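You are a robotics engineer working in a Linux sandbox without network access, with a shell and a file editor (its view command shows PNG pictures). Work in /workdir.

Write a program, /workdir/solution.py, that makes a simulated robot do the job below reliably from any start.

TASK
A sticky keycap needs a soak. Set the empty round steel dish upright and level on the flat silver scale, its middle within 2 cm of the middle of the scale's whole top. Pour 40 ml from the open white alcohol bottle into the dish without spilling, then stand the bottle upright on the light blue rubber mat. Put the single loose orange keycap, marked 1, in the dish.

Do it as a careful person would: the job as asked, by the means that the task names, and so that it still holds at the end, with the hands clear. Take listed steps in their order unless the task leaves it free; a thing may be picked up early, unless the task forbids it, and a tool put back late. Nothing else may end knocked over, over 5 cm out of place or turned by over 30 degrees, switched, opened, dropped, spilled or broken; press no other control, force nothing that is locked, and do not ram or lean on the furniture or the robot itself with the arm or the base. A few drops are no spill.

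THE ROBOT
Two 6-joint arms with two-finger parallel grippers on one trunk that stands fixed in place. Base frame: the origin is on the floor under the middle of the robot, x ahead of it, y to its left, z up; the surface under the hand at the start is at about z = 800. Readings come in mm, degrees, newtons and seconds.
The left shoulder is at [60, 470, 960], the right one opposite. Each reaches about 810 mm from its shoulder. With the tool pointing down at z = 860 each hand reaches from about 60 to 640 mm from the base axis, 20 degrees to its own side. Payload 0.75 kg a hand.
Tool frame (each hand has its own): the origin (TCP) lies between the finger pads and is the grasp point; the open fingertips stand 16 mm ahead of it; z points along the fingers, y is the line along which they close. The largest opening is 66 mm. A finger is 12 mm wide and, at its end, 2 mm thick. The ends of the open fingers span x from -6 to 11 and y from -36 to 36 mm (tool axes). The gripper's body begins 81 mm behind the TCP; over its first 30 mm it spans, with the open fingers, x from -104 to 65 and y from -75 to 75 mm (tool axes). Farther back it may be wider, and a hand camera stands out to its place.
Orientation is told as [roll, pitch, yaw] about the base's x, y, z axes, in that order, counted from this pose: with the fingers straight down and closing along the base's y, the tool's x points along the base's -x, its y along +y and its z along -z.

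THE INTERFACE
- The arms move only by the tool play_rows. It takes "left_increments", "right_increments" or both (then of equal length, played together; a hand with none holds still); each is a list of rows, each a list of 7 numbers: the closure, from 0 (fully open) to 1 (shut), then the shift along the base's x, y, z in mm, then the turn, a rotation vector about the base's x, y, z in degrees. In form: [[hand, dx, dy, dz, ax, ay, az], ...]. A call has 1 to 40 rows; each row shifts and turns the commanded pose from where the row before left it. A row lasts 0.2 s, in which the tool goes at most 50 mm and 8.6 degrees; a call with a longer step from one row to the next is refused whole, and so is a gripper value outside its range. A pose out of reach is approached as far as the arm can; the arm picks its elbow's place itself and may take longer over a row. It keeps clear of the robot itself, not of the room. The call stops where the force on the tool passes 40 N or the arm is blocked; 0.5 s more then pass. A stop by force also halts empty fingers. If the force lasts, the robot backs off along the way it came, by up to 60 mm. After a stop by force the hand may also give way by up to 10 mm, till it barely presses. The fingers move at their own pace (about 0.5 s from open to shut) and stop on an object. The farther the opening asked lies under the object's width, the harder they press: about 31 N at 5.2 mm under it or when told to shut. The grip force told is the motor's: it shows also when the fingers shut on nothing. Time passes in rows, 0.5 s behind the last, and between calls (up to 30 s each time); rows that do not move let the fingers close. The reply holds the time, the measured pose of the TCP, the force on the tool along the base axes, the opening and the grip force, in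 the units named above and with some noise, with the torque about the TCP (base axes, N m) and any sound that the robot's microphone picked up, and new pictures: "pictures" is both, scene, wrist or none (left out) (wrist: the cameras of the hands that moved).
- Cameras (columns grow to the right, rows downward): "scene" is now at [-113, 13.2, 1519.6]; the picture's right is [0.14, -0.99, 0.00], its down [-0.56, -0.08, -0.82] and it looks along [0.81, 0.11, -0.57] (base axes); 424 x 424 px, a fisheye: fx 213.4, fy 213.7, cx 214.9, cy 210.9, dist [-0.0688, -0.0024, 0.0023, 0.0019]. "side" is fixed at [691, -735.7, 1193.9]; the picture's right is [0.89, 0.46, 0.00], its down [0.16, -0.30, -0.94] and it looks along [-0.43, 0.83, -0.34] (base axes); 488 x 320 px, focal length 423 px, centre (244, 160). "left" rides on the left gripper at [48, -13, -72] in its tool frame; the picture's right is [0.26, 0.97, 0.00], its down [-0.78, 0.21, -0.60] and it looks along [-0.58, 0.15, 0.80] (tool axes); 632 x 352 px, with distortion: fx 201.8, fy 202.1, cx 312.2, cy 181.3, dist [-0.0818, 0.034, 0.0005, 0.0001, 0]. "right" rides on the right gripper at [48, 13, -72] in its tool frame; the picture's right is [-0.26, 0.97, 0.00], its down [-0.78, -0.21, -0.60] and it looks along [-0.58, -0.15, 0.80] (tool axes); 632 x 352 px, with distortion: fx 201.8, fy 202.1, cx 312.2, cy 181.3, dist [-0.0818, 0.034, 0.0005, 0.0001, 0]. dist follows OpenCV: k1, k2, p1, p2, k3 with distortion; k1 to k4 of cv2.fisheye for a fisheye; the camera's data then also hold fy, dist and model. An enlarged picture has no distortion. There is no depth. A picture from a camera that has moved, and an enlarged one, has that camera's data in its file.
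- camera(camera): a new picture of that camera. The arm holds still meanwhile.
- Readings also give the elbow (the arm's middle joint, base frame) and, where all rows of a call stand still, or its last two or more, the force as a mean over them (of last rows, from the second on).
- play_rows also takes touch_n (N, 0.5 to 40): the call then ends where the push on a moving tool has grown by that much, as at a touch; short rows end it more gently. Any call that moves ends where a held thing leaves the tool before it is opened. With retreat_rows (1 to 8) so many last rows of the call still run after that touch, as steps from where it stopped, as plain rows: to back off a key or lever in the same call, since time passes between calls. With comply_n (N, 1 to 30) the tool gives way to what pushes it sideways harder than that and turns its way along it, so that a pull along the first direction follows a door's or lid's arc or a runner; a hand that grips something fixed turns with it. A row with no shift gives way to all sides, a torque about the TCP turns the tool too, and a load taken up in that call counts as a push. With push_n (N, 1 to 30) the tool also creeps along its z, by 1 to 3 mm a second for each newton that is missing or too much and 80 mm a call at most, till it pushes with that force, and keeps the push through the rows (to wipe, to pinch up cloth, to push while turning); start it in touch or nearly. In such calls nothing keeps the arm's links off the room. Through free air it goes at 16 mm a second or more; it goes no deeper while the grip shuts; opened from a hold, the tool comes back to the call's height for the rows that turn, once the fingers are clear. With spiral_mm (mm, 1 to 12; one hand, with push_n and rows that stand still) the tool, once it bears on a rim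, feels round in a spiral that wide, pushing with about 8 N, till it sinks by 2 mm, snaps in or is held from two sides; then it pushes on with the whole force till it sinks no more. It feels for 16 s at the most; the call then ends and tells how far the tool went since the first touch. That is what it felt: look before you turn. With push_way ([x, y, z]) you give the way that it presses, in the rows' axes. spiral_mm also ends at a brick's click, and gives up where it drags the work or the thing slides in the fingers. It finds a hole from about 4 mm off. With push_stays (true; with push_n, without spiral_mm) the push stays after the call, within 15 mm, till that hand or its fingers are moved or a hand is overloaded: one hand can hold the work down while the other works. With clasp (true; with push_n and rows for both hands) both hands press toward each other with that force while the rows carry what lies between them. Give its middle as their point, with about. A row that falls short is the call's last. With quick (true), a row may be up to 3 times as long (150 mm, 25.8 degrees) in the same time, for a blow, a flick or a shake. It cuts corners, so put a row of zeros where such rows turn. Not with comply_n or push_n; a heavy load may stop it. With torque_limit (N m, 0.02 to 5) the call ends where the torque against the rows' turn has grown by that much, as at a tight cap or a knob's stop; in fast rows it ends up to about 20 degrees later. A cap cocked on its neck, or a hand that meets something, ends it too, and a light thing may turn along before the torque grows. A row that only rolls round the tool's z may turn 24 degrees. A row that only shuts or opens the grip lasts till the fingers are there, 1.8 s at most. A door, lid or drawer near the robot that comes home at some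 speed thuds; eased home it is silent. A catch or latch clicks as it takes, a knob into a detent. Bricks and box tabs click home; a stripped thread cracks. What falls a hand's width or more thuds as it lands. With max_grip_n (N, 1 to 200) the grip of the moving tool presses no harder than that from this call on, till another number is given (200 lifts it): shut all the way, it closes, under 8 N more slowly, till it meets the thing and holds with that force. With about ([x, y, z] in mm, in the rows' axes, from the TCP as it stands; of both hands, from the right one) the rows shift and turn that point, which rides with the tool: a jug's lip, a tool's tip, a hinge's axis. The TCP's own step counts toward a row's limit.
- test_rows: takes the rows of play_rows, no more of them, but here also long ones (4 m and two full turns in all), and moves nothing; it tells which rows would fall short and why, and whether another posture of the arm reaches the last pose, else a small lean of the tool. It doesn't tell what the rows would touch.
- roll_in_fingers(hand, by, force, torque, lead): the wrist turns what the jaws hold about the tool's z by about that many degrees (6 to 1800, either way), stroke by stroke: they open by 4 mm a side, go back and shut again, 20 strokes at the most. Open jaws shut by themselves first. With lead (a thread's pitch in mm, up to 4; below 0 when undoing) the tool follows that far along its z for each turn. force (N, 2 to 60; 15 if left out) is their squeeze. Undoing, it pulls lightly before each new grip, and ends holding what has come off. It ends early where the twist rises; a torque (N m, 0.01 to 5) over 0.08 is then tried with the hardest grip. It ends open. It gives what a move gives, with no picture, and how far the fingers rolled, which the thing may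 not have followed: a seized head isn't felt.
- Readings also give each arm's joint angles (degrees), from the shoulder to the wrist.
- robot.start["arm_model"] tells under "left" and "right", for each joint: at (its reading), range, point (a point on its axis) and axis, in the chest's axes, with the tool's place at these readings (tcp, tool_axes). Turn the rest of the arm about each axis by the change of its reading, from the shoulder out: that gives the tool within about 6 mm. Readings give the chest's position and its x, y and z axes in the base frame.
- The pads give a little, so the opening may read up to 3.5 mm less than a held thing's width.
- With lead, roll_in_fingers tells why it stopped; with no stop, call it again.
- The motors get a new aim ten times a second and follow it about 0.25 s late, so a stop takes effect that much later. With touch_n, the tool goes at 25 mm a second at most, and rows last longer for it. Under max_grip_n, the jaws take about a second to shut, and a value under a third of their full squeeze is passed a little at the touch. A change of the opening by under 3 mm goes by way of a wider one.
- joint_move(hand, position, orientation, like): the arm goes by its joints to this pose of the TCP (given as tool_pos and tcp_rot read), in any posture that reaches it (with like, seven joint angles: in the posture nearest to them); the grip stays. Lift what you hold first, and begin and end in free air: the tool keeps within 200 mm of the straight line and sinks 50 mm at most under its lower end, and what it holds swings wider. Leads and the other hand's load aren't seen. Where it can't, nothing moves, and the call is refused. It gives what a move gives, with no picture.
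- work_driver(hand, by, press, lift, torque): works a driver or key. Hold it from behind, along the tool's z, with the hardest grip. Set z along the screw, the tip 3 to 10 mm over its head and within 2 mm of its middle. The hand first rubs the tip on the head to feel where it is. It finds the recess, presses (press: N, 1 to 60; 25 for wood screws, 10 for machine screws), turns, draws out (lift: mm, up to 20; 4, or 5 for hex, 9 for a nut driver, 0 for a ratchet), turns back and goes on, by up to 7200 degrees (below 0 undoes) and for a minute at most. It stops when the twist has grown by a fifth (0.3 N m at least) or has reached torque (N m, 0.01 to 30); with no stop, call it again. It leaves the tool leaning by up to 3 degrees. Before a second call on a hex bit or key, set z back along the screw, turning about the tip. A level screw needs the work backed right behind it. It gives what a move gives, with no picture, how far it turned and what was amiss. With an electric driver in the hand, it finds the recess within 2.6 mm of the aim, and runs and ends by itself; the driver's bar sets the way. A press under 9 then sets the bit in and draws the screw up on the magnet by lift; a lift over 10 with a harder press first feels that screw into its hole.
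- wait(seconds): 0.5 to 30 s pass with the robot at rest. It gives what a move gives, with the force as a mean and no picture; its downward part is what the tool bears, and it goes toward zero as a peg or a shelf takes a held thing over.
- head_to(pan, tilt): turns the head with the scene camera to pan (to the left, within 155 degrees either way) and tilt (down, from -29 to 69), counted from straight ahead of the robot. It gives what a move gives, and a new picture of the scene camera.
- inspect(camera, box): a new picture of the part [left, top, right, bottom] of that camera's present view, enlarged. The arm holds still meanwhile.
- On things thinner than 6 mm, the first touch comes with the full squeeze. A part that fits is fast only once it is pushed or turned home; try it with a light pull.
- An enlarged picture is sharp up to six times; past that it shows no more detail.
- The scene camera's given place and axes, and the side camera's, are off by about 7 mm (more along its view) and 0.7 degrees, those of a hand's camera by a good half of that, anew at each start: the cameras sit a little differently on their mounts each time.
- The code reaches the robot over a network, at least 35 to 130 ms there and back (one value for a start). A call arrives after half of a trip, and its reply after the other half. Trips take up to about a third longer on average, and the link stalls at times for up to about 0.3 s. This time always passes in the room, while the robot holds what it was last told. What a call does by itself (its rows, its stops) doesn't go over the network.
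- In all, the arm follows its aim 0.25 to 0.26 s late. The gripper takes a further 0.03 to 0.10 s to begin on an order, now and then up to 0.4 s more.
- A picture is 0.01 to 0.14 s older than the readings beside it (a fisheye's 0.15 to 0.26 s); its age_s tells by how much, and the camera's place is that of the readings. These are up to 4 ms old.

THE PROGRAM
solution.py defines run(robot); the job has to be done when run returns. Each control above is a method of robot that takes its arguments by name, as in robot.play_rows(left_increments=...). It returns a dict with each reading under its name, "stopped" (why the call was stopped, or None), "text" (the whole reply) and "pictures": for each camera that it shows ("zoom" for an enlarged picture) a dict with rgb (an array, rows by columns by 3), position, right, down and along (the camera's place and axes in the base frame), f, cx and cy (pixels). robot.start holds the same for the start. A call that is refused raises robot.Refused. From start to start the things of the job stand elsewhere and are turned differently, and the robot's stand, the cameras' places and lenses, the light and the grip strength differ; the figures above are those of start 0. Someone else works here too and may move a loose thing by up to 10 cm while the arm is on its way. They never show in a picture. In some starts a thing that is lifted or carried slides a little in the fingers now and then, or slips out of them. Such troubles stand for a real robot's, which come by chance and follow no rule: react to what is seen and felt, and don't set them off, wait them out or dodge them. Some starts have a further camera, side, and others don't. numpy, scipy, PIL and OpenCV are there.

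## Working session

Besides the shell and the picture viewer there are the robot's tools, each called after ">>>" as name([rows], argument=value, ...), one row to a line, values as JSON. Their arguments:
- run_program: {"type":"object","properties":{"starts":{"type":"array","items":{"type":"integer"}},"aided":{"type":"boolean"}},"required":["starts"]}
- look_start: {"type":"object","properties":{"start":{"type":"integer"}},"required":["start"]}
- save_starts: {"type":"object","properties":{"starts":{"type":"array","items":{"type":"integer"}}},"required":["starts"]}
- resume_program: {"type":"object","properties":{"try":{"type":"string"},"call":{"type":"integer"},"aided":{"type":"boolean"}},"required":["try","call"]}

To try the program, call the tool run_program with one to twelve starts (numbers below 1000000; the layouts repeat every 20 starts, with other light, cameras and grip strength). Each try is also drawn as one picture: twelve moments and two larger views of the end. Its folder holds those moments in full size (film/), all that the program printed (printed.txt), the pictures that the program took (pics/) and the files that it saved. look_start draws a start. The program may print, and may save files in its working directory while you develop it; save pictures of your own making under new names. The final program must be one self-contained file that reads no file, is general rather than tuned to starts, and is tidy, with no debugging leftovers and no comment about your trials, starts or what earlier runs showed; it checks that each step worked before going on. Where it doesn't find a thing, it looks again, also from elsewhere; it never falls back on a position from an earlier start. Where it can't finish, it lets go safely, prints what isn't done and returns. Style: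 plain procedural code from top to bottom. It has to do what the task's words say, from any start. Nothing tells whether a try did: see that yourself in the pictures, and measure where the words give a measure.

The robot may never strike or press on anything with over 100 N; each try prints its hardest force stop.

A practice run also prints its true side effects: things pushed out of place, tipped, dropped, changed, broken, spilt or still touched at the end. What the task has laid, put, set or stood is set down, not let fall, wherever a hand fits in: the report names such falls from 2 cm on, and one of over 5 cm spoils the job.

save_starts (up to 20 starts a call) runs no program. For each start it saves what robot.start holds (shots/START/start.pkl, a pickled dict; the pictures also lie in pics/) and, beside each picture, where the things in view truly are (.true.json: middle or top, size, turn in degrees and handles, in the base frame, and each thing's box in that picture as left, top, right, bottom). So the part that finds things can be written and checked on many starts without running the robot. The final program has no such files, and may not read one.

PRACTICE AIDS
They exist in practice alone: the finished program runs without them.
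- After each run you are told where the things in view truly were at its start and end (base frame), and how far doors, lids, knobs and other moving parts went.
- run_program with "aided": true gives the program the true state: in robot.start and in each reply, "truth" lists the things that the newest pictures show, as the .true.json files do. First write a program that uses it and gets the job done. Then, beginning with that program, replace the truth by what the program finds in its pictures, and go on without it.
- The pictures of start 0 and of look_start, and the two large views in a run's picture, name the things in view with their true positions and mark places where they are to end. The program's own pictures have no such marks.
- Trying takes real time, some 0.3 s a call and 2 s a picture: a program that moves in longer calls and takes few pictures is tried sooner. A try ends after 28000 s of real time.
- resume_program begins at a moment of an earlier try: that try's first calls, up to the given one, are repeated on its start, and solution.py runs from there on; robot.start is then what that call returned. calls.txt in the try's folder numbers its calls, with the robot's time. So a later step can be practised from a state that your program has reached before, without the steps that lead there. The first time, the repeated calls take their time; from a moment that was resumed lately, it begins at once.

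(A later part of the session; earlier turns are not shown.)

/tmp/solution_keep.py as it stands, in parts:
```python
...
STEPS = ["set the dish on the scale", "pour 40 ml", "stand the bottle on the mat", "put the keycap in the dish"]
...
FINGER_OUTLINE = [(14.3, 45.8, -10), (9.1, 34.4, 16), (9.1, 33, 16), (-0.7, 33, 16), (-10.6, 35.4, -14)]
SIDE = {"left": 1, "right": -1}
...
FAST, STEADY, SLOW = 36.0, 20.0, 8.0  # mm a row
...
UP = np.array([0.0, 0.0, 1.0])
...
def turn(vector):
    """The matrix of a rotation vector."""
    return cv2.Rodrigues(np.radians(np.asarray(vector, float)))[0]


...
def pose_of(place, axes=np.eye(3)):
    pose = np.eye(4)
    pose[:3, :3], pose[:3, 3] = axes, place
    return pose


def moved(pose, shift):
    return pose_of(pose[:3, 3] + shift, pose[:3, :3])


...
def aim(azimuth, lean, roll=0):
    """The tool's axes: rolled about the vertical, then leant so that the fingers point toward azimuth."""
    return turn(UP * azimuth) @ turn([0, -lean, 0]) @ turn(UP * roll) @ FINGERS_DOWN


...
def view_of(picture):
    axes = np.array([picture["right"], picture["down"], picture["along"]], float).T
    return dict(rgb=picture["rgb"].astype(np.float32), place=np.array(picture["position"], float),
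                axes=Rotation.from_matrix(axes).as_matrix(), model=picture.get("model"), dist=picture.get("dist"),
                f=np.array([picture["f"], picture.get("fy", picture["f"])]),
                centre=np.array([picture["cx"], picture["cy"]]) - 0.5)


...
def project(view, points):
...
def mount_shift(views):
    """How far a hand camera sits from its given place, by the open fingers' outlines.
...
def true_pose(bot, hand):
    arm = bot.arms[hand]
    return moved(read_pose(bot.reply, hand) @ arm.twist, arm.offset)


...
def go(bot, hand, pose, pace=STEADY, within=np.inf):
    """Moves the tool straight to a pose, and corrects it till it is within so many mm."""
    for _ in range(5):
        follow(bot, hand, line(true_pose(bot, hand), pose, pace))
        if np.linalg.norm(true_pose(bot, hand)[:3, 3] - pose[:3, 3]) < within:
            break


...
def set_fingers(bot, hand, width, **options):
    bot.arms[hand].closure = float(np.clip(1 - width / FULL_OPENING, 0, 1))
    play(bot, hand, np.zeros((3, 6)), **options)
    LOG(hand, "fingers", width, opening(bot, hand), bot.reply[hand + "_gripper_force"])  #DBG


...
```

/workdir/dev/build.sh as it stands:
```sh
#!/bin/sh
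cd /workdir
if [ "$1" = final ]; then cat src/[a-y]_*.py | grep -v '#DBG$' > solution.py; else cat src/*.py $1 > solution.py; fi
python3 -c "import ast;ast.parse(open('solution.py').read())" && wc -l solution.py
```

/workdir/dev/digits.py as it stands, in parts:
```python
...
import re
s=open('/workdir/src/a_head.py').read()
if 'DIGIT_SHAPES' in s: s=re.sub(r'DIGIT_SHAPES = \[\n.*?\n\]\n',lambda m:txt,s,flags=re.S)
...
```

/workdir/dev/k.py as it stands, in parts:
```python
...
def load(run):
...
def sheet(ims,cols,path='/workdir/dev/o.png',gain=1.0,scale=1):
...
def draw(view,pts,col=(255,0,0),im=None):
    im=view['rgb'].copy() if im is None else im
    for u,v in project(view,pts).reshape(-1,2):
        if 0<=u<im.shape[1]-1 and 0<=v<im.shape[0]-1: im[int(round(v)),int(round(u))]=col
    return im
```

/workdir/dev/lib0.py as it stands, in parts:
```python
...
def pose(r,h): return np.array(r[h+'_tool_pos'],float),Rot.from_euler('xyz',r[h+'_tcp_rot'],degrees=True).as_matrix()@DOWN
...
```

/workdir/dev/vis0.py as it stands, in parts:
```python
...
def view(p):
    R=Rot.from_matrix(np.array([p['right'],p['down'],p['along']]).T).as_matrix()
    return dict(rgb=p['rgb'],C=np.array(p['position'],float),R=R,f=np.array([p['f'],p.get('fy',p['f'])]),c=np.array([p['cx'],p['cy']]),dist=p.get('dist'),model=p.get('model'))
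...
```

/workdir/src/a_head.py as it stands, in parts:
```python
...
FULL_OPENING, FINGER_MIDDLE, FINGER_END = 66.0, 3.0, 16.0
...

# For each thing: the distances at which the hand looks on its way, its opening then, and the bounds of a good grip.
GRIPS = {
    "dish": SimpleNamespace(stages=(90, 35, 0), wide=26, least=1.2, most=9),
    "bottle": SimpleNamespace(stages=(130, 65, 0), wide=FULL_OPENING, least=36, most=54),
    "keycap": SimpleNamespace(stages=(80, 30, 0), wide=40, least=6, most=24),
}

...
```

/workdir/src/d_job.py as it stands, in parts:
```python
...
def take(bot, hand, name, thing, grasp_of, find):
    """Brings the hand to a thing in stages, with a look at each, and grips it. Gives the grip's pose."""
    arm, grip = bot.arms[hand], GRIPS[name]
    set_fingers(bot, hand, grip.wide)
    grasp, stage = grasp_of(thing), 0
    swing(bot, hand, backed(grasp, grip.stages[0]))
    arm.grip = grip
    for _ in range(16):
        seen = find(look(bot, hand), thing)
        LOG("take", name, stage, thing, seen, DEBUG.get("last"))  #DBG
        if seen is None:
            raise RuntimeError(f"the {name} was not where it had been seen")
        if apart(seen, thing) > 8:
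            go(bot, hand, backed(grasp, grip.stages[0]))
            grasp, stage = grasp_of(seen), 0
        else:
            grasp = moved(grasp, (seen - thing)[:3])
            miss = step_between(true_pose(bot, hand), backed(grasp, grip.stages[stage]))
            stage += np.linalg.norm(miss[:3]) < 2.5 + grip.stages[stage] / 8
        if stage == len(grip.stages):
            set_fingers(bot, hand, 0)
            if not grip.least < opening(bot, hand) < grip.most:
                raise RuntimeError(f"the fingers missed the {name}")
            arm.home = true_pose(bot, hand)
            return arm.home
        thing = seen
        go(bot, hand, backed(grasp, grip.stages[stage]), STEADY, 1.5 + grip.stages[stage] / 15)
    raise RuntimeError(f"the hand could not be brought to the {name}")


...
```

```bash
cd /workdir; cut -c1-175 runs/018_start61/log.txt | tail -24; echo; cut -c1-175 runs/019_start52/log.txt | tail -28; cat runs/019_start52/printed.txt
```

```text
swing lowest 1104.00 room 21.60
left t 273.30 rows 6 to [ 250.  480. 1120.] miss [-1.5 -0.2  2.1  0.   0.   0. ] F [-9.8  1.4 -9.2] j [  3. -31. 107.  -0. 104.   3.] w 66.00 
left mount [-3.  -0.5  8. ] 0.77
swing lowest 1104.00 room 22.23
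right t 277.40 rows 7 to [ 250. -480. 1120.] miss [-1.9  0.3 -1.6 -0.2  0.4 -0.1] F [1.  1.7 4.5] j [ -3. -31. 107.   0. 104.  -3.] w 66.00 
right mount [-2.3 -4.8  8.5] 0.56
scale [356.3 120.9  -0.2] [-0.   0.  12.9  0.3 -0.4 -0. ]
search dish [354.8 122.4 818. ] None 0.91
right fingers 66 66.00 0.00
search keycap [ 335.  -147.7  800.     0. ] None [0.64]
right fingers 40 39.60 0.10
swing lowest 984.00 room 22.04
right t 293.80 rows 30 to [ 335.  -143.7  897.5] miss [ 1.   1.2  0.6 -0.1  0.5  0.1] F [2.9 4.4 6.1] j [ 50.  19.  96.   0.  65. -40.] w 39.60 
right look [ 3.6  0.3  6.  -0.4 -0.2 -2.8] offset [3.6 0.3 6. ] [0.2 0.4 2.8]
take keycap 0 [ 335.  -147.7  800.     0. ] [ 335.4 -147.6  800.     0.9] [0.9]
right t 297.20 rows 6 to [ 335.4 -143.6  847.5] miss [-0.9 -0.1 -0.7  0.2 -0.1 -0.3] F [2.5 2.7 6.8] j [ 50.  24. 100.   0.  56. -43.] w 39.60 
right look [-0.2 -0.3  0.5  0.   0.   0.1] offset [ 3.4 -0.   6.5] [0.1 0.4 2.7]
take keycap 1 [ 335.4 -147.6  800.     0.9] [ 335.3 -147.8  800.     0. ] [0.92]
right t 300.40 rows 4 to [ 335.3 -143.8  817.5] miss [-0.4  0.4  5.4  0.  -0.3  0.3] F [ 3.5  3.5 18.1] j [ 50.  27. 102.   0.  51. -43.] w 40.20 
right t 301.60 rows 2 to [ 335.3 -143.8  817.5] miss [-0.1  0.4  5.4  0.2 -0.1  0.4] F [-2.9 -3.8 23.8] j [ 50.  27. 102.   0.  51. -43.] w 40.50 
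right t 302.80 rows 2 to [ 335.3 -143.8  817.5] miss [ 0.5  0.5  5.1  0.2 -0.3  0.2] F [ -9.6 -13.3  32.2] j [ 50.  27. 102.   0.  51. -43.] w 40.80 
swing lowest 985.06 room 22.23
right t 311.40 rows 33 to [ 250. -480. 1120.] miss [-0.3  3.4 12.7 -1.  -2.3  0.4] F [8.  0.7 7.4] j [ -3. -32. 109.   0. 103.  -6.] w 40.80 

right t 284.90 rows 24 to [ 340.8 -204.5  897.5] miss [-0.8  1.3  1.   0.  -0.2  0.1] F [3.2 2.  6.9] j [ 43.  12. 106.   0.  62.  43.] w 40.20 
right look [10.3 -6.3 -0.4 -3.  -1.2 -0.9] offset [10.3 -6.3 -0.4] [ 3.  -1.1  0.9]
take keycap 0 [ 336.8 -204.6  800.     0.9] [ 336.7 -204.6  800.     0. ] [0.9]
right t 288.60 rows 6 to [ 340.7 -204.5  847.5] miss [ 2.3 -0.7 -0.1  0.  -0.1 -0.3] F [1.2 2.  6.9] j [ 44.  16. 111.   4.  51.  40.] w 40.20 
right look [-0.8  0.1 -0.8  0.2  0.4  0.5] offset [ 9.5 -6.2 -1.2] [ 2.8 -0.7  0.4]
take keycap 1 [ 336.7 -204.6  800.     0. ] [ 336.6 -204.5  800.     0. ] [0.91]
right t 292.10 rows 4 to [ 340.6 -204.4  817.5] miss [-0.7  0.3  0.7  0.1  0.   0.4] F [2.3 1.7 5.3] j [ 44.  20. 113.   3.  46.  40.] w 40.20 
right look [-0.8  0.4  0.1  0.1  0.2  0.2] offset [ 8.7 -5.7 -1. ] [ 2.7 -0.5  0.2]
take keycap 2 [ 336.6 -204.5  800.     0. ] [ 336.5 -204.6  800.     0. ] [0.85]
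right fingers 0 17.20 5.40
right t 301.10 rows 17 to [ 337.2 -204.   895. ] miss [ 1.4  1.4  0.9  0.8 -0.3  0.1] F [ 0.3 -0.2 -9.8] j [ 44.  11. 108.   3.  60.  41.] w 17.20 
right look [ 1.  -0.7 -0.3 -0.3 -0.3 -0.6] offset [ 9.7 -6.4 -1.3] [ 3.  -0.9  0.7]
true ([332.0, -199.0, 885.0], 8, [880.0, 891.0])
check dish [-0.2  0.3  0. ] 0.94
right t 308.90 rows 26 to [353.   58.4 905.5] miss [  3.4  -1.8 -14.8  -0.4   2.2  -0.2] F [-17.6 -29.7  -4.1] j [61. 52. 36.  3. 82. -1.] w 17.20 
right t 310.30 rows 3 to [353.   58.4 905.5] miss [-1.3 -0.  -4.9 -0.6  0.2  0.1] F [ 6.3 11.2 -3.9] j [61. 52. 36.  3. 82. -1.] w 17.20 
right t 311.60 rows 2 to [353.   58.4 905.5] miss [-0.8  0.6  0.   0.1 -0.1  0.1] F [10.  20.  -0.7] j [61. 52. 36.  3. 82. -1.] w 17.20 
right look [-0.   0.3 -1.8 -2.3  1.3 -1.2] offset [ 9.7 -6.1 -3.1] [3.2 1.7 2. ]
true ([346.0, 64.0, 891.0], 18, [883.0, 899.0]) lean 10.00
right t 315.30 rows 7 to [355.6  62.9 875.9] miss [-0.  -1.9  0.5  0.2 -0.1 -0.1] F [15.6 28.  -0.9] j [61. 51. 44.  3. 73. -3.] w 17.20 
right t 317.60 rows 7 to [357.7  66.7 851.3] miss [-1.1 -0.9  5.6  0.4 -0.3  0.1] F [ -6.6 -13.1   2.8] j [61. 54. 44.  3. 71. -3.] w 17.20 
right t 319.00 rows 3 to [357.7  66.7 851.3] miss [ 1.   0.1 -1.7  0.1  0.2 -0.1] F [-16.2 -29.1  -1.4] j [61. 54. 44.  3. 71. -3.] w 17.20 
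right look [-0.4 -0.1 -0.2  0.   0.1  0.6] offset [ 9.3 -6.2 -3.3] [3.  1.7 1.4]
true ([352.0, 72.0, 837.0], 19, [829.0, 845.0]) ([348.0, 69.0, 833.0], 0, [818.0, 849.0])
right fingers 25.20 25.00 0.00
right t 324.50 rows 8 to [352.1  54.3 927.7] miss [ 1.5  0.5 -3.1 -0.4  0.   0.2] F [ 1.   0.3 -9. ] j [61. 47. 41.  3. 80. -3.] w 25.00 
swing lowest 985.46 room 16.31
right t 331.80 rows 32 to [ 250. -480. 1120.] miss [ 3.4  3.4 31.5 -0.1 -2.4 -0.1] F [9.1 0.9 8.1] j [ -5. -33. 108.   3. 104.  -5.] w 25.00 
```

```bash
cd /workdir && grep mount runs/016_start61/log.txt runs/018_start61/log.txt runs/015_start52/log.txt runs/019_start52/log.txt; grep -h mount runs/01[456]*/log.txt | paste - - 
cat > dev/x_slip.py <<'E'
GRIP_N = 200
def run(robot):
    arms = {hand: SimpleNamespace(offset=np.zeros(3), twist=np.eye(4), mount=np.zeros(3), slack=np.zeros(6), closure=1.0, grip=None, home=None) for hand in SIDE}
    bot = SimpleNamespace(robot=robot, reply=robot.start, arms=arms, head_error=np.zeros(6), scale=None, tare=40, flow_tilt=np.inf, left_to_do=STEPS)
    set_fingers(bot, "right", 0, max_grip_n=GRIP_N)
    p = true_pose(bot, "right")
    try:
        go(bot, "right", moved(p, UP * 78), SLOW)
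        go(bot, "right", pose_of(p[:3, 3] + [16, 262, 88], aim(60, 15)))
    except RuntimeError as e:
        print(e, bot.reply["time"], bot.reply["right_tool_pos"], bot.reply["right_gripper_width"])
        print(bot.reply["text"][:600])
    r = robot.wait(seconds=2)
    r = robot.camera(camera="scene")
    print([(t["centre"], t.get("tilt")) for t in r["truth"] if "keycap" in t["name"]])
E
dev/build.sh dev/x_slip.py
```

```text
runs/016_start61/log.txt:left mount [-3.2 -0.8  8. ] 0.75
runs/016_start61/log.txt:right mount [ 0.5 -2.   1.5] 0.75
runs/018_start61/log.txt:left mount [-3.  -0.5  8. ] 0.77
runs/018_start61/log.txt:right mount [-2.3 -4.8  8.5] 0.56
runs/015_start52/log.txt:left mount [0.  6.  7.2] 0.75
runs/015_start52/log.txt:right mount [ 2.5  2.5 -0.2] 0.71
runs/019_start52/log.txt:left mount [0. 6. 7.] 0.77
runs/019_start52/log.txt:right mount [2.3 2.8 0. ] 0.69
left mount [ 1.2  5.2 -3.7] 0.70	right mount [1.  0.  0.7] 0.76
left mount [1.7 4.5 6.3] 0.78	right mount [-1.  -3.2 -0.4] 0.78
left mount [1.5 3.7 0.5] 0.67	right mount [-4.3  1.2  1.3] 0.76
left mount [-3.2  1.2  0.5] 0.69	right mount [-6.3 -2.5  2. ] 0.69
left mount [1.7 4.  2.5] 0.72	right mount [-5.   0.3  7. ] 0.72
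left mount [ 3.7 -1.2  5.8] 0.72	right mount [-2.  -5.5  5.8] 0.68
left mount [-3.7  2.5  7.2] 0.74	right mount [ 2.3 -0.3 -4. ] 0.76
left mount [1.5 2.8 1.2] 0.76	right mount [ 4.  -2.   5.5] 0.68
left mount [-0.3 -0.8 -2.7] 0.66	right mount [-3.5  2.5  0.8] 0.68
left mount [-6.3  1.7  6.8] 0.69	right mount [-2.8 -2.  -4.5] 0.69
left mount [ 4.  -0.3  3.7] 0.79	right mount [ 8.5  2.8 -6.2] 0.71
left mount [-3.   1.7  1. ] 0.70	right mount [ 8.5 -1.2 -5.2] 0.65
left mount [0.  6.  7.2] 0.75	right mount [ 2.5  2.5 -0.2] 0.71
left mount [-3.2 -1.5 -1. ] 0.66	right mount [1.7 0.5 0.8] 0.70
left mount [-1.7 -4.8 -0. ] 0.75	right mount [4.3 1.  0.4] 0.74
left mount [-6.   1.   4.8] 0.75	right mount [ 3.  -6.3  0.7] 0.67
left mount [1.5 1.5 2.5] 0.75	right mount [-4.   0.   2.8] 0.67
left mount [-3.2  2.   1.5] 0.64	right mount [ 4.  -2.5  0.8] 0.72
left mount [-0.8  6.5 -2. ] 0.76	right mount [-3.  -2.   6.8] 0.74
left mount [1.7 0.5 6.5] 0.76	right mount [-2.  -3.   1.7] 0.77
left mount [-3.2 -0.8  8. ] 0.75	right mount [ 0.5 -2.   1.5] 0.75
left mount [-2.8  2.8  5. ] 0.73	right mount [-1.5  1.5  2. ] 0.71
left mount [-6.3 -1.2  4.5] 0.71	right mount [-6.3  0.5  9.3] 0.77
left mount [-2.3 -2.3 -1.2] 0.76	right mount [-2.   0.8  2.8] 0.64
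left mount [-4.3  2.3  7.3] 0.64	right mount [1.  6.3 3.5] 0.66
1228 solution.py
```

>>> resume_program(try="015_start52", call=234, aided=true)

```text
start 52: the program ran to its end; ended at 301 s after 5 calls; force stops 0; side effects: sampler/cap1 is still touched; picture: runs/020_start52/film.png
truly, at the start (base frame, mm): rinsing dish middle [446.0, 312.0, 815.0], turned 168.0 degrees; parts scale pan top [368.0, 70.0, 818.0], turned -90.0 degrees; alcohol bottle middle [314.0, -115.0, 864.0], turned 154.0 degrees; silicone mat middle [590.0, 0.0, 801.0], turned -89.0 degrees; number keycap middle [330.0, -200.0, 804.0], turned -90.0 degrees; dish top [446.0, 312.0, 804.0], turned 168.0 degrees; parts scale tare button middle [264.0, 15.0, 819.0], slid to -0.0 (shut 0.0, open 2.0); parts scale middle [350.0, 70.0, 809.0], turned -90.0 degrees; board brush middle [515.0, -50.0, 807.0], turned -84.0 degrees; green row board middle [590.0, 70.0, 805.0], turned -87.0 degrees; pair of tweezers middle [600.0, -213.0, 804.0], turned -6.0 degrees
truly, at the end (base frame, mm): rinsing dish middle [348.0, 69.0, 833.0], turned 131.0 degrees; parts scale pan top [368.0, 70.0, 818.0], turned -90.0 degrees; alcohol bottle middle [582.0, -104.0, 867.0], turned 129.0 degrees; silicone mat middle [590.0, 0.0, 801.0], turned -89.0 degrees; number keycap middle [348.0, 65.0, 875.0], turned -121.0 degrees; dish top [348.0, 69.0, 822.0], turned 131.0 degrees; parts scale middle [350.0, 70.0, 809.0], turned -90.0 degrees; parts scale tare button middle [264.0, 15.0, 819.0], slid to -0.0 (shut 0.0, open 2.0); board brush middle [515.0, -50.0, 807.0], turned -84.0 degrees; green row board middle [590.0, 70.0, 805.0], turned -87.0 degrees; pair of tweezers middle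 [600.0, -213.0, 804.0], turned -6.0 degrees; leg middle [592.0, -217.0, 804.0], turned to -0.0 degrees (shut 0.0, open 4.0); solder wire dispenser middle [728.0, 30.0, 807.0], turned 82.0 degrees; iron lead middle [677.0, 282.0, 807.0]; solder spool middle [790.0, 114.0, 840.0], turned to 0.0 degrees (shut 0.0, open 360.0)
truly, parts that move: parts scale tare button slides from 0 (shut) to 2 (open) mm: -0 at the start, -0 to -0 on the way, -0 at the end; leg turns from 0 (shut) to 4 (open) degrees: -0 at the start, -0 to -0 on the way, -0 at the end; solder spool turns from 0 (shut) to 360 (open) degrees: 0 at the start, 0 to 0 on the way, 0 at the end
[([348.0, 65.0, 875.0], 13)]
```

```bash
cd /workdir && for d in runs/014* runs/015* runs/016*; do echo "$(basename $d): $(awk '/take keycap 2/{f=1} f' $d/log.txt | head -24 | grep -oE ' w [0-9.]+|fingers 0 [0-9.]+|\], [0-9]+, \[[0-9.]+|TROUBLE' | head -13 | sed 's/\], /tilt/; s/, \[/@/; s/ w //' | paste -s -d' ')"; done
```

```text
014_start41: 
014_start42: 
014_start43: 
014_start44: 
014_start59: 
015_start45: fingers 0 16.50 16.50 tilt8@880.0 16.50 16.50 16.50 tilt18@887.0 16.50 16.50 16.50 tilt17@833.0 tilt0@818.0 24.20
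015_start46: fingers 0 16.30 16.30 tilt14@879.0 16.30 16.30 16.30 tilt17@887.0 16.30 16.30 16.30 16.30 16.30 tilt17@832.0
015_start47: fingers 0 16.20 16.20 tilt12@882.0 16.20 16.20 tilt16@883.0 16.20 16.20 16.20 tilt16@833.0 tilt0@818.0 24.20 65.90
015_start48: fingers 0 16.20 16.20 tilt6@881.0 16.20 16.20 tilt24@884.0 16.20 16.20 16.20 tilt26@829.0 tilt0@818.0 24.10 65.90
015_start49: fingers 0 16.50 16.50 tilt11@880.0 16.50 16.50 tilt14@888.0 16.50 16.50 16.50 tilt15@834.0 tilt0@818.0 24.40 66.00
015_start50: fingers 0 16.50 16.50 tilt8@880.0 16.50 16.50 tilt16@882.0 16.50 16.50 tilt17@833.0 tilt0@818.0 24.30 65.90 24.30
015_start51: fingers 0 15.60 15.60 tilt31@881.0 15.60 15.60 15.60 tilt32@890.0 15.60 15.60 15.60 tilt32@834.0 tilt0@818.0 23.80
015_start52: fingers 0 16.40 16.40 tilt3@878.0 TROUBLE 65.50 40.20 40.20 40.20 40.20
016_start53: fingers 0 16.60 16.60 tilt7@880.0 16.60 16.60 tilt16@883.0 16.60 16.60 16.60 tilt17@833.0 tilt0@818.0 24.70 65.50
016_start54: fingers 0 16.30 16.30 tilt14@878.0 16.30 16.30 16.30 tilt18@892.0 16.20 16.20 16.20 16.20 16.20 16.20
016_start55: fingers 0 16.20 16.20 tilt9@879.0 16.20 16.20 tilt12@886.0 16.20 16.20 16.20 tilt15@829.0 tilt0@818.0 24.10 65.90
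016_start56: fingers 0 16.30 16.30 tilt10@878.0 16.30 16.30 16.30 tilt16@889.0 16.30 16.30 16.30 tilt15@829.0 tilt0@818.0 24.30
016_start57: fingers 0 16.30 16.30 tilt9@882.0 16.30 16.30 tilt15@885.0 16.30 16.30 16.30 tilt16@834.0 tilt0@818.0 24.10 66.00
016_start58: 
016_start60: fingers 0 16.50 16.50 tilt20@879.0 16.50 16.50 16.50 16.50 tilt22@883.0 16.50 16.30 tilt22@833.0 tilt0@818.0 24.50
016_start61: fingers 0 16.20 16.20 tilt9@880.0 TROUBLE 66.00 39.90 39.90 66.00 66.00
016_start62: fingers 0 16.10 16.10 tilt18@881.0 16.10 16.10 16.10 tilt20@888.0 16.10 16.10 16.10 16.10 16.10 tilt20@834.0
016_start63: fingers 0 16.60 16.60 tilt13@879.0 16.60 16.60 16.60 tilt31@878.0 16.60 16.60 16.60 tilt30@828.0 tilt0@818.0 24.60
016_start64: fingers 0 16.20 16.20 tilt9@881.0 16.20 16.20 tilt15@886.0 16.20 16.20 tilt13@833.0 tilt0@818.0 24.30 65.90 24.30
016_start65: fingers 0 16.50 16.50 tilt16@883.0 16.50 16.50 16.50 tilt19@885.0 16.50 16.50 16.50 16.50 tilt19@834.0 tilt0@818.0
```

```bash
cd /workdir && python3 - <<'E'
import re
def sub(path, a, b, n=1):
    s=open(path).read(); assert s.count(a)>=1, (path,a); s=s.replace(a,b) if n==0 else s.replace(a,b,n); open(path,'w').write(s)
sub('src/a_head.py','''# For each thing: the distances at which the hand looks on its way, its opening then, and the bounds of a good grip.
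GRIPS = {
    "dish": SimpleNamespace(stages=(90, 35, 0), wide=26, least=1.2, most=9),
    "bottle": SimpleNamespace(stages=(130, 65, 0), wide=FULL_OPENING, least=36, most=54),
    "keycap": SimpleNamespace(stages=(80, 30, 0), wide=40, least=6, most=24),
}''','''# For each thing: the distances at which the hand looks on its way, its opening then, its squeeze in newtons,
# and the least and most opening of a good grip.
GRIPS = {
    "dish": SimpleNamespace(stages=(90, 35, 0), wide=26, squeeze=200, least=1.2, most=9),
    "bottle": SimpleNamespace(stages=(130, 65, 0), wide=FULL_OPENING, squeeze=200, least=36, most=54),
    "keycap": SimpleNamespace(stages=(80, 30, 0), wide=40, squeeze=6, least=6, most=24),
}''')
sub('src/d_job.py','''            set_fingers(bot, hand, 0)
''','''            set_fingers(bot, hand, 0, max_grip_n=grip.squeeze)
''')
E
dev/build.sh
```

```text
1214 solution.py
```

>>> run_program(starts=[52,61], aided=true)

```text
start 52: the program ran to its end; ended at 356 s after 278 calls; force stops 0; side effects: none; picture: runs/021_start52/film.png
truly, at the start (base frame, mm): rinsing dish middle [446.0, 312.0, 815.0], turned 168.0 degrees; parts scale pan top [368.0, 70.0, 818.0], turned -90.0 degrees; alcohol bottle middle [314.0, -115.0, 864.0], turned 154.0 degrees; silicone mat middle [590.0, 0.0, 801.0], turned -89.0 degrees; number keycap middle [330.0, -200.0, 804.0], turned -90.0 degrees; dish top [446.0, 312.0, 804.0], turned 168.0 degrees; parts scale tare button middle [264.0, 15.0, 819.0], slid to -0.0 (shut 0.0, open 2.0); parts scale middle [350.0, 70.0, 809.0], turned -90.0 degrees; board brush middle [515.0, -50.0, 807.0], turned -84.0 degrees; green row board middle [590.0, 70.0, 805.0], turned -87.0 degrees; pair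 of tweezers middle [600.0, -213.0, 804.0], turned -6.0 degrees
truly, at the end (base frame, mm): rinsing dish middle [349.0, 72.0, 833.0], turned 136.0 degrees; parts scale pan top [368.0, 70.0, 818.0], turned -90.0 degrees; alcohol bottle middle [580.0, -104.0, 867.0], turned 129.0 degrees; silicone mat middle [590.0, 0.0, 801.0], turned -89.0 degrees; number keycap middle [354.0, 70.0, 826.0], turned -30.0 degrees; dish top [349.0, 72.0, 822.0], turned 136.0 degrees
truly, parts that move: parts scale tare button slides from 0 (shut) to 2 (open) mm: -0 at the start, -0 to -0 on the way, -0 at the end; leg turns from 0 (shut) to 4 (open) degrees: -0 at the start, -0 to -0 on the way, -0 at the end; solder spool turns from 0 (shut) to 360 (open) degrees: 0 at the start, 0 to 0 on the way, 0 at the end; reflow plate dial turns from 0 (shut) to 180 (open) degrees: 0 at the start, 0 to 0 on the way, 0 at the end
Trouble: the fingers missed the keycap
All is done.

start 61: the program ran to its end; ended at 331 s after 288 calls; force stops 0; side effects: none; picture: runs/021_start61/film.png
truly, at the start (base frame, mm): rinsing dish middle [251.0, 324.0, 815.0], turned 137.0 degrees; parts scale pan top [368.0, 120.0, 818.0], turned -90.0 degrees; alcohol bottle middle [260.0, -81.0, 864.0], turned -117.0 degrees; silicone mat middle [589.0, 18.0, 801.0], turned 88.0 degrees; number keycap middle [330.0, -150.0, 804.0], turned -90.0 degrees; dish top [251.0, 324.0, 804.0], turned 137.0 degrees; parts scale tare button middle [264.0, 65.0, 819.0], slid to -0.0 (shut 0.0, open 2.0); parts scale middle [350.0, 120.0, 809.0], turned -90.0 degrees; iron lead middle [677.0, 332.0, 807.0]; lid middle [630.0, 490.0, 808.0], turned -90.0 degrees; green row board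 middle [585.0, -52.0, 805.0], turned 90.0 degrees; pair of tweezers middle [600.0, -163.0, 804.0], turned -6.0 degrees; board brush middle [667.0, 63.0, 807.0], turned 93.0 degrees; leg middle [592.0, -167.0, 804.0], turned to -0.0 degrees (shut 0.0, open 4.0); lid middle [720.0, 490.0, 845.0], turned -90.0 degrees; flux jar middle [720.0, 490.0, 824.0], turned -90.0 degrees
truly, at the end (base frame, mm): rinsing dish middle [349.0, 122.0, 833.0], turned 132.0 degrees; parts scale pan top [368.0, 120.0, 818.0], turned -90.0 degrees; alcohol bottle middle [518.0, -59.0, 867.0], turned -150.0 degrees; silicone mat middle [589.0, 18.0, 801.0], turned 88.0 degrees; dish top [349.0, 122.0, 822.0], turned 132.0 degrees
truly, parts that move: parts scale tare button slides from 0 (shut) to 2 (open) mm: -0 at the start, -0 to -0 on the way, -0 at the end; leg turns from 0 (shut) to 4 (open) degrees: -0 at the start, -0 to -0 on the way, -0 at the end; solder spool turns from 0 (shut) to 360 (open) degrees: 0 at the start, 0 to 0 on the way, 0 at the end
Trouble: the dish was not where it had been seen
All is done.
```

```bash
cd /workdir && awk '/search keycap/{f=1} f' runs/021_start52/log.txt | grep -v "^swing\|^left" | cut -c1-150 | head -44; echo; grep -n "dish\|TROUBLE" runs/021_start61/log.txt | cut -c1-150 | head -14;  awk '/take keycap 2/{f=1} f' runs/021_start61/log.txt | grep "true\|fingers\|redness"| cut -c1-150; grep "take dish" runs/016_start61/log.txt
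```

```text
search keycap [ 336.1 -201.4  800.     0. ] None [0.78]
right fingers 40 40.20 0.20
right t 264.10 rows 24 to [ 340.1 -201.4  897.5] miss [-5.4 -0.  -9.9 -1.7  0.9  0.3] F [1.9 2.9 6.4] j [ 45.  11. 107.  -5.  62.  47.] w 40.20 
right look [ 11.  -11.9   5.4  -5.7  -4.7  -0.6] offset [10.9 -2.9  0.2] [ 2.8 -1.3  1.1]
take keycap 0 [ 336.1 -201.4  800.     0. ] [ 336.2 -201.3  800.     0. ] [0.9]
right t 267.50 rows 5 to [ 340.2 -201.3  897.5] miss [ 0.4  0.7  0.5 -0.  -0.4 -0.3] F [ 9.2 11.1 -1.8] j [ 44.  11. 108.   3.  60.  41.] w 40.20 
right look [-1.5 -0.3 -1.7 -0.1  0.4  0.2] offset [ 9.4 -3.2 -1.4] [ 2.9 -0.9  0.9]
take keycap 0 [ 336.2 -201.3  800.     0. ] [ 336.2 -201.5  800.     0. ] [0.89]
right t 270.90 rows 5 to [ 340.2 -201.5  847.5] miss [-1.3 -1.6 -0.9 -0.2  0.1 -0. ] F [1.5 2.  7.4] j [ 44.  16. 111.   4.  51.  41.] w 40.20 
right look [-0.3  0.3  0.3  0.2  0.2  0.4] offset [ 9.1 -2.9 -1.1] [ 2.7 -0.7  0.5]
take keycap 1 [ 336.2 -201.5  800.     0. ] [ 336.1 -201.4  800.    -0.9] [0.92]
right t 274.20 rows 4 to [ 340.1 -201.4  817.5] miss [-0.4 -0.3  0.5 -0.1  0.3  0.3] F [1.9 1.9 6.6] j [ 44.  20. 113.   3.  46.  41.] w 40.20 
right look [-0.3  0.3  0.1  0.1  0.2  0.2] offset [ 8.8 -2.6 -1. ] [ 2.6 -0.6  0.3]
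take keycap 2 [ 336.1 -201.4  800.    -0.9] [ 335.9 -201.5  800.    -0.9] [0.86]
right fingers 0 27.70 4.20
TROUBLE the fingers missed the keycap
right fingers 40 40.20 0.10
right t 287.80 rows 8 to [ 339.8 -202.5  896.9] miss [ 0.7  0.8  1.7  0.2 -0.5  0.1] F [-2.1 -0.6 -8.9] j [ 43.  11. 108.   3.  60.  41.] w 40.60 
right t 293.40 rows 24 to [ 250. -480. 1120.] miss [ 7.1  2.3 10.8  1.7 -0.4  0.1] F [9.5 0.1 5.9] j [ -5. -32. 107.   3. 105.  -5.] w 40.60 
check scale [ 0.  0. -0.]
search dish [358.  69. 818.] None 0.94
search bottle [ 590.3 -108.   800. ] None [0.12, 0.81, 0.16, -0.05, 0.05]
redness [0, 0, 0]
search keycap [ 336.6 -203.9  800.     0. ] None [0.77]
right fingers 40 40.60 0.10
right t 305.90 rows 23 to [ 340.6 -203.9  897.5] miss [ -4.2   0.4 -10.5  -1.5   0.4  -0.1] F [1.5 2.4 7.7] j [ 43.  11. 108.   3.  60.  42.] w 40.60 
right look [ 1.  -0.6 -0.  -0.3 -0.5 -0.6] offset [ 9.9 -3.2 -1. ] [ 2.9 -1.   0.9]
take keycap 0 [ 336.6 -203.9  800.     0. ] [ 336.5 -204.1  800.     0. ] [0.89]
right t 309.30 rows 5 to [ 340.5 -204.1  847.5] miss [-0.4 -0.5  0.6 -0.1  0.3 -0. ] F [2.1 2.5 6.2] j [ 43.  16. 112.   4.  51.  40.] w 40.60 
right look [-0.8  0.2 -0.1  0.1  0.3  0.4] offset [ 9.  -3.  -1.1] [ 2.7 -0.7  0.5]
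take keycap 1 [ 336.5 -204.1  800.     0. ] [ 336.5 -203.8  800.     0. ] [0.91]
right t 312.60 rows 4 to [ 340.5 -203.8  817.5] miss [-0.   1.1 -0.2 -0.   0.1  0.3] F [2.6 2.  6.9] j [ 43.  20. 113.   3.  46.  41.] w 40.60 
right look [-0.2  0.5  0.   0.1  0.1  0.2] offset [ 8.8 -2.4 -1.1] [ 2.6 -0.6  0.3]
take keycap 2 [ 336.5 -203.8  800.     0. ] [ 336.6 -204.   800.     0. ] [0.84]
right fingers 0 16.80 7.50
right t 322.80 rows 17 to [ 339.5 -201.5  894.6] miss [ 1.1 -2.2  0.9  0.3 -0.1  0.2] F [-0.5 -1.1 -9.4] j [ 44.  11. 108.   3.  59.  42.] w 17.20 
right look [ 0.7 -0.9 -0.4 -0.3 -0.3 -0.6] offset [ 9.6 -3.3 -1.5] [ 2.9 -0.8  0.9]
true ([333.0, -204.0, 886.0], 13, [880.0, 893.0])
check dish [-0.2  0.5  0. ] 0.93
right t 330.40 rows 26 to [354.9  63.4 905.5] miss [  3.   -0.4 -14.9  -0.3   2.2  -0.1] F [-16.4 -29.5  -3.5] j [61. 53. 34.  3. 83. -1.] w 17.20 
right t 331.90 rows 3 to [354.9  63.4 905.5] miss [ 0.1 -0.  -3.9 -0.3  0.4  0.3] F [ 5.9  9.8 -4.8] j [61. 53. 34.  3. 83. -1.] w 17.20 
right look [ 0.2  0.3 -1.7 -2.2  1.2 -1.2] offset [ 9.7 -3.1 -3.2] [3.1 1.6 2.2]
true ([348.0, 64.0, 890.0], 15, [883.0, 898.0]) lean 10.00
right t 335.30 rows 6 to [357.4  67.9 875.9] miss [-1.1 -0.6 -0.2 -0.1  0.  -0.1] F [17.3 31.6 -0.3] j [61. 52. 42.  3. 74. -3.] w 17.20 

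9:search dish [258.7 326.5 800. ] None 0.83
14:take dish 0 [258.7 326.5 800. ] [259.2 326.2 800. ] 0.83
17:take dish 1 [259.2 326.2 800. ] None 0.32
18:TROUBLE the dish was not where it had been seen
26:search dish [304.3 278.  800. ] None 0.83
31:take dish 0 [304.3 278.  800. ] [303.5 275.5 800. ] 0.81
34:take dish 1 [303.5 275.5 800. ] [304.2 278.  800. ] 0.65
37:take dish 2 [304.2 278.  800. ] [304.7 278.  800. ] 0.48
58:search dish [356.  123.6 818. ] None 0.91
87:check dish [-0.5  0.2  0. ] 0.94
92:check dish [ 0.  -2.5  0. ] 0.71
97:check dish [-0.3 -2.7  0. ] 0.63
102:check dish [-0.5 -2.8  0. ] 0.62
107:check dish None 0.55
right fingers 0 17.40 7.50
true ([329.0, -148.0, 887.0], 5, [881.0, 892.0])
true ([339.0, 104.0, 889.0], 26, [880.0, 897.0]) lean 25.00
true ([349.0, 123.0, 842.0], 26, [833.0, 850.0]) ([349.0, 122.0, 833.0], 0, [818.0, 849.0])
right fingers 25.10 25.20 0.10
redness [283, 181, 6]
take dish 0 [258.7 326.7 800. ] [259.2 326.4 800. ] 0.83
take dish 1 [259.2 326.4 800. ] [258.  326.6 800. ] 0.64
take dish 2 [258.  326.6 800. ] [258.5 326.2 800. ] 0.54
```

```bash
cd /workdir && awk '$2>=273 && $2<=288 || $2>=312 && $2<=323' runs/021_start52/calls.txt | paste -s -d'|'; cat > dev/k2.py <<'E'
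exec(open('/workdir/dev/k.py').read())
R=[r for r in load('021_start52') if r.tag=='look' and r.hand=='right']
ims=[]
for r in R[-13:]:
    t=[t for t in r.truth if 'keycap' in t['name']]
    if not t: continue
    t=t[0]; print(r.pose[:3,3],t['centre'],t['yaw'],t['tilt'])
    c=project(r.view,r.pose[:3]@[3,0,12,1])
    ims.append(cv2.resize(cv2.getRectSubPix(r.view['rgb'],(150,100),tuple(c)),None,fx=2.3,fy=2.3))
sheet(ims,4,gain=1.3)
E
python3 dev/k2.py
```

```text
228 274.2 s play_rows|229 275.0 s play_rows|230 281.8 s play_rows|231 283.9 s play_rows|232 285.3 s play_rows|233 287.8 s play_rows|251 312.6 s play_rows|252 313.4 s play_rows|253 318.5 s play_rows|254 322.8 s play_rows
[ 318.5 -213.4  935.4] [330.0, -200.0, 804.0] -90.0 0
[ 319.7 -159.6  903.4] [330.0, -200.0, 804.0] -90.0 0
[ 320.5 -108.3  865.8] [330.0, -200.0, 804.0] -90.0 0
[ 345.7 -213.5  892.8] [330.0, -200.0, 804.0] -90.0 0
[ 339.1 -201.   896.5] [330.0, -200.0, 804.0] -90.0 0
[ 338.5 -203.   846.7] [330.0, -200.0, 804.0] -90.0 0
[ 339.3 -201.6  817.8] [330.0, -200.0, 804.0] -90.0 0
[ 337.3 -204.1  886.7] [331.0, -203.0, 804.0] -89.0 0
[ 339.1 -204.6  847.7] [331.0, -203.0, 804.0] -89.0 0
[ 340.  -202.4  817.1] [331.0, -203.0, 804.0] -89.0 0
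[ 341.6 -204.4  895.5] [333.0, -204.0, 886.0] -90.0 13
[355.1  63.6 900.3] [348.0, 64.0, 890.0] -29.0 15
[358.8  71.8 849.9] [352.0, 73.0, 840.0] -26.0 16
```

View /workdir/dev/o.png

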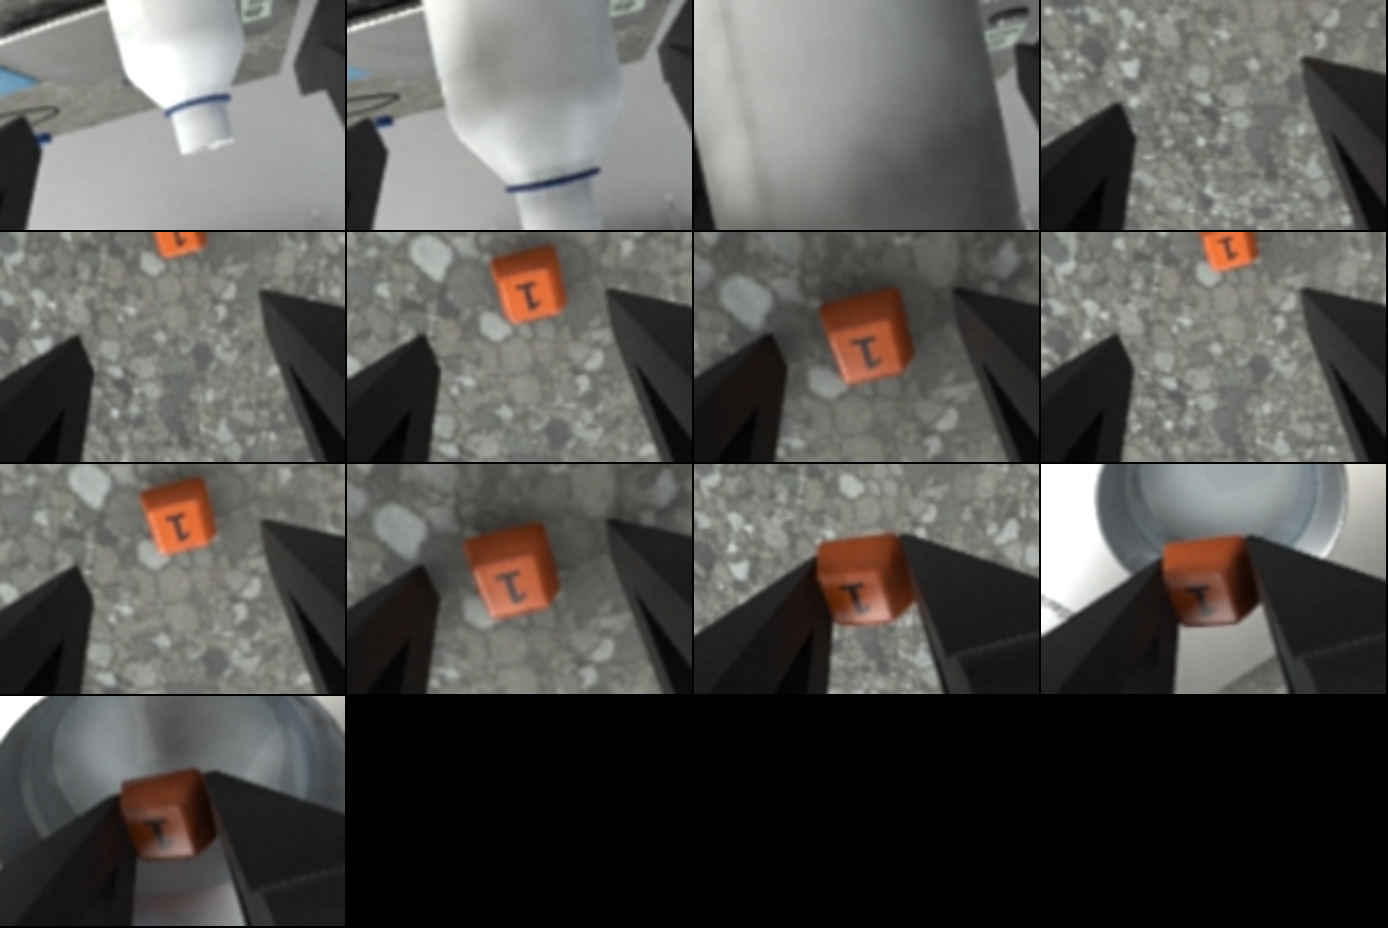

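```bash
cd /workdir && sed -i 's/wide=40, squeeze=6,/wide=40, squeeze=12,/' src/a_head.py; ls runs/018_start61/pics | head -12; cat runs/018_start61/pics/$(ls runs/018_start61/pics | grep right | grep json | grep -v true | head -1); ls runs/016_start61/pics | head -12
```

```text
309_left.json
309_left.png
312_left.json
312_left.png
313_right.json
313_right.png
315_right.json
315_right.png
316_scene.json
316_scene.png
317_zoom.json
317_zoom.png
{"position": [195.4, -470.3, 1206.7], "right": [0.1789, 0.9834, -0.0294], "down": [0.7446, -0.1158, 0.6574], "along": [0.6431, -0.1395, -0.753], "f": 201.8, "cx": 312.2, "cy": 181.3, "fy": 202.1, "dist": [-0.0818, 0.034, 0.0005, 0.0001, 0], "model": "radial", "age_s": 0.046}000_left.json
000_left.png
000_right.json
000_right.png
000_scene.json
000_scene.png
000_side.json
000_side.png
001_left.json
001_left.png
003_left.json
003_left.png
```

```bash
cd /workdir && cat > dev/k3.py <<'E'
exec(open('/workdir/dev/k.py').read())
import json
def pic(p):
    j=json.load(open(p[:-4]+'.json')); j['rgb']=cv2.imread(p)[...,::-1]; return j
def toolview(p,hand):
    v=view_of(pic(p)); s=SIDE[hand]
    ax=np.array([[0.26*s,0.97,0],[-0.78,0.21*s,-0.6],[-0.58,0.15*s,0.8]]).T
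    ax=turn([0,0,-15*s])@np.array([[0,1,0],[-0.8,0,-0.6],[-0.6,0,0.8]]).T
    return dict(v,place=np.array([48.3,-12.9*s,-72]),axes=ax)
corners = np.array(FINGER_OUTLINE)
ln = np.vstack([np.linspace(corners[i], corners[i + 1], n + 2)[1:-1] for i, n in [(0, 20), (2, 10), (3, 20)]])
ln=np.vstack([ln,ln*[1,-1,1]])
if __name__=='__main__':
    vs=[toolview('/workdir/runs/018_start61/pics/%s_right.png'%n,'right') for n in('313','315')]
    sh,q=mount_shift(vs); print(sh,q)
    ims=[draw(vs[1],ln-np.array(s))[60:,150:500] for s in (sh,[0.5,-2,1.5])]
    sheet(ims,2,gain=1.6,scale=2)
E
python3 dev/k3.py
```

```text
[-1.8 -4.8  7.7] 0.5586895942687988
```

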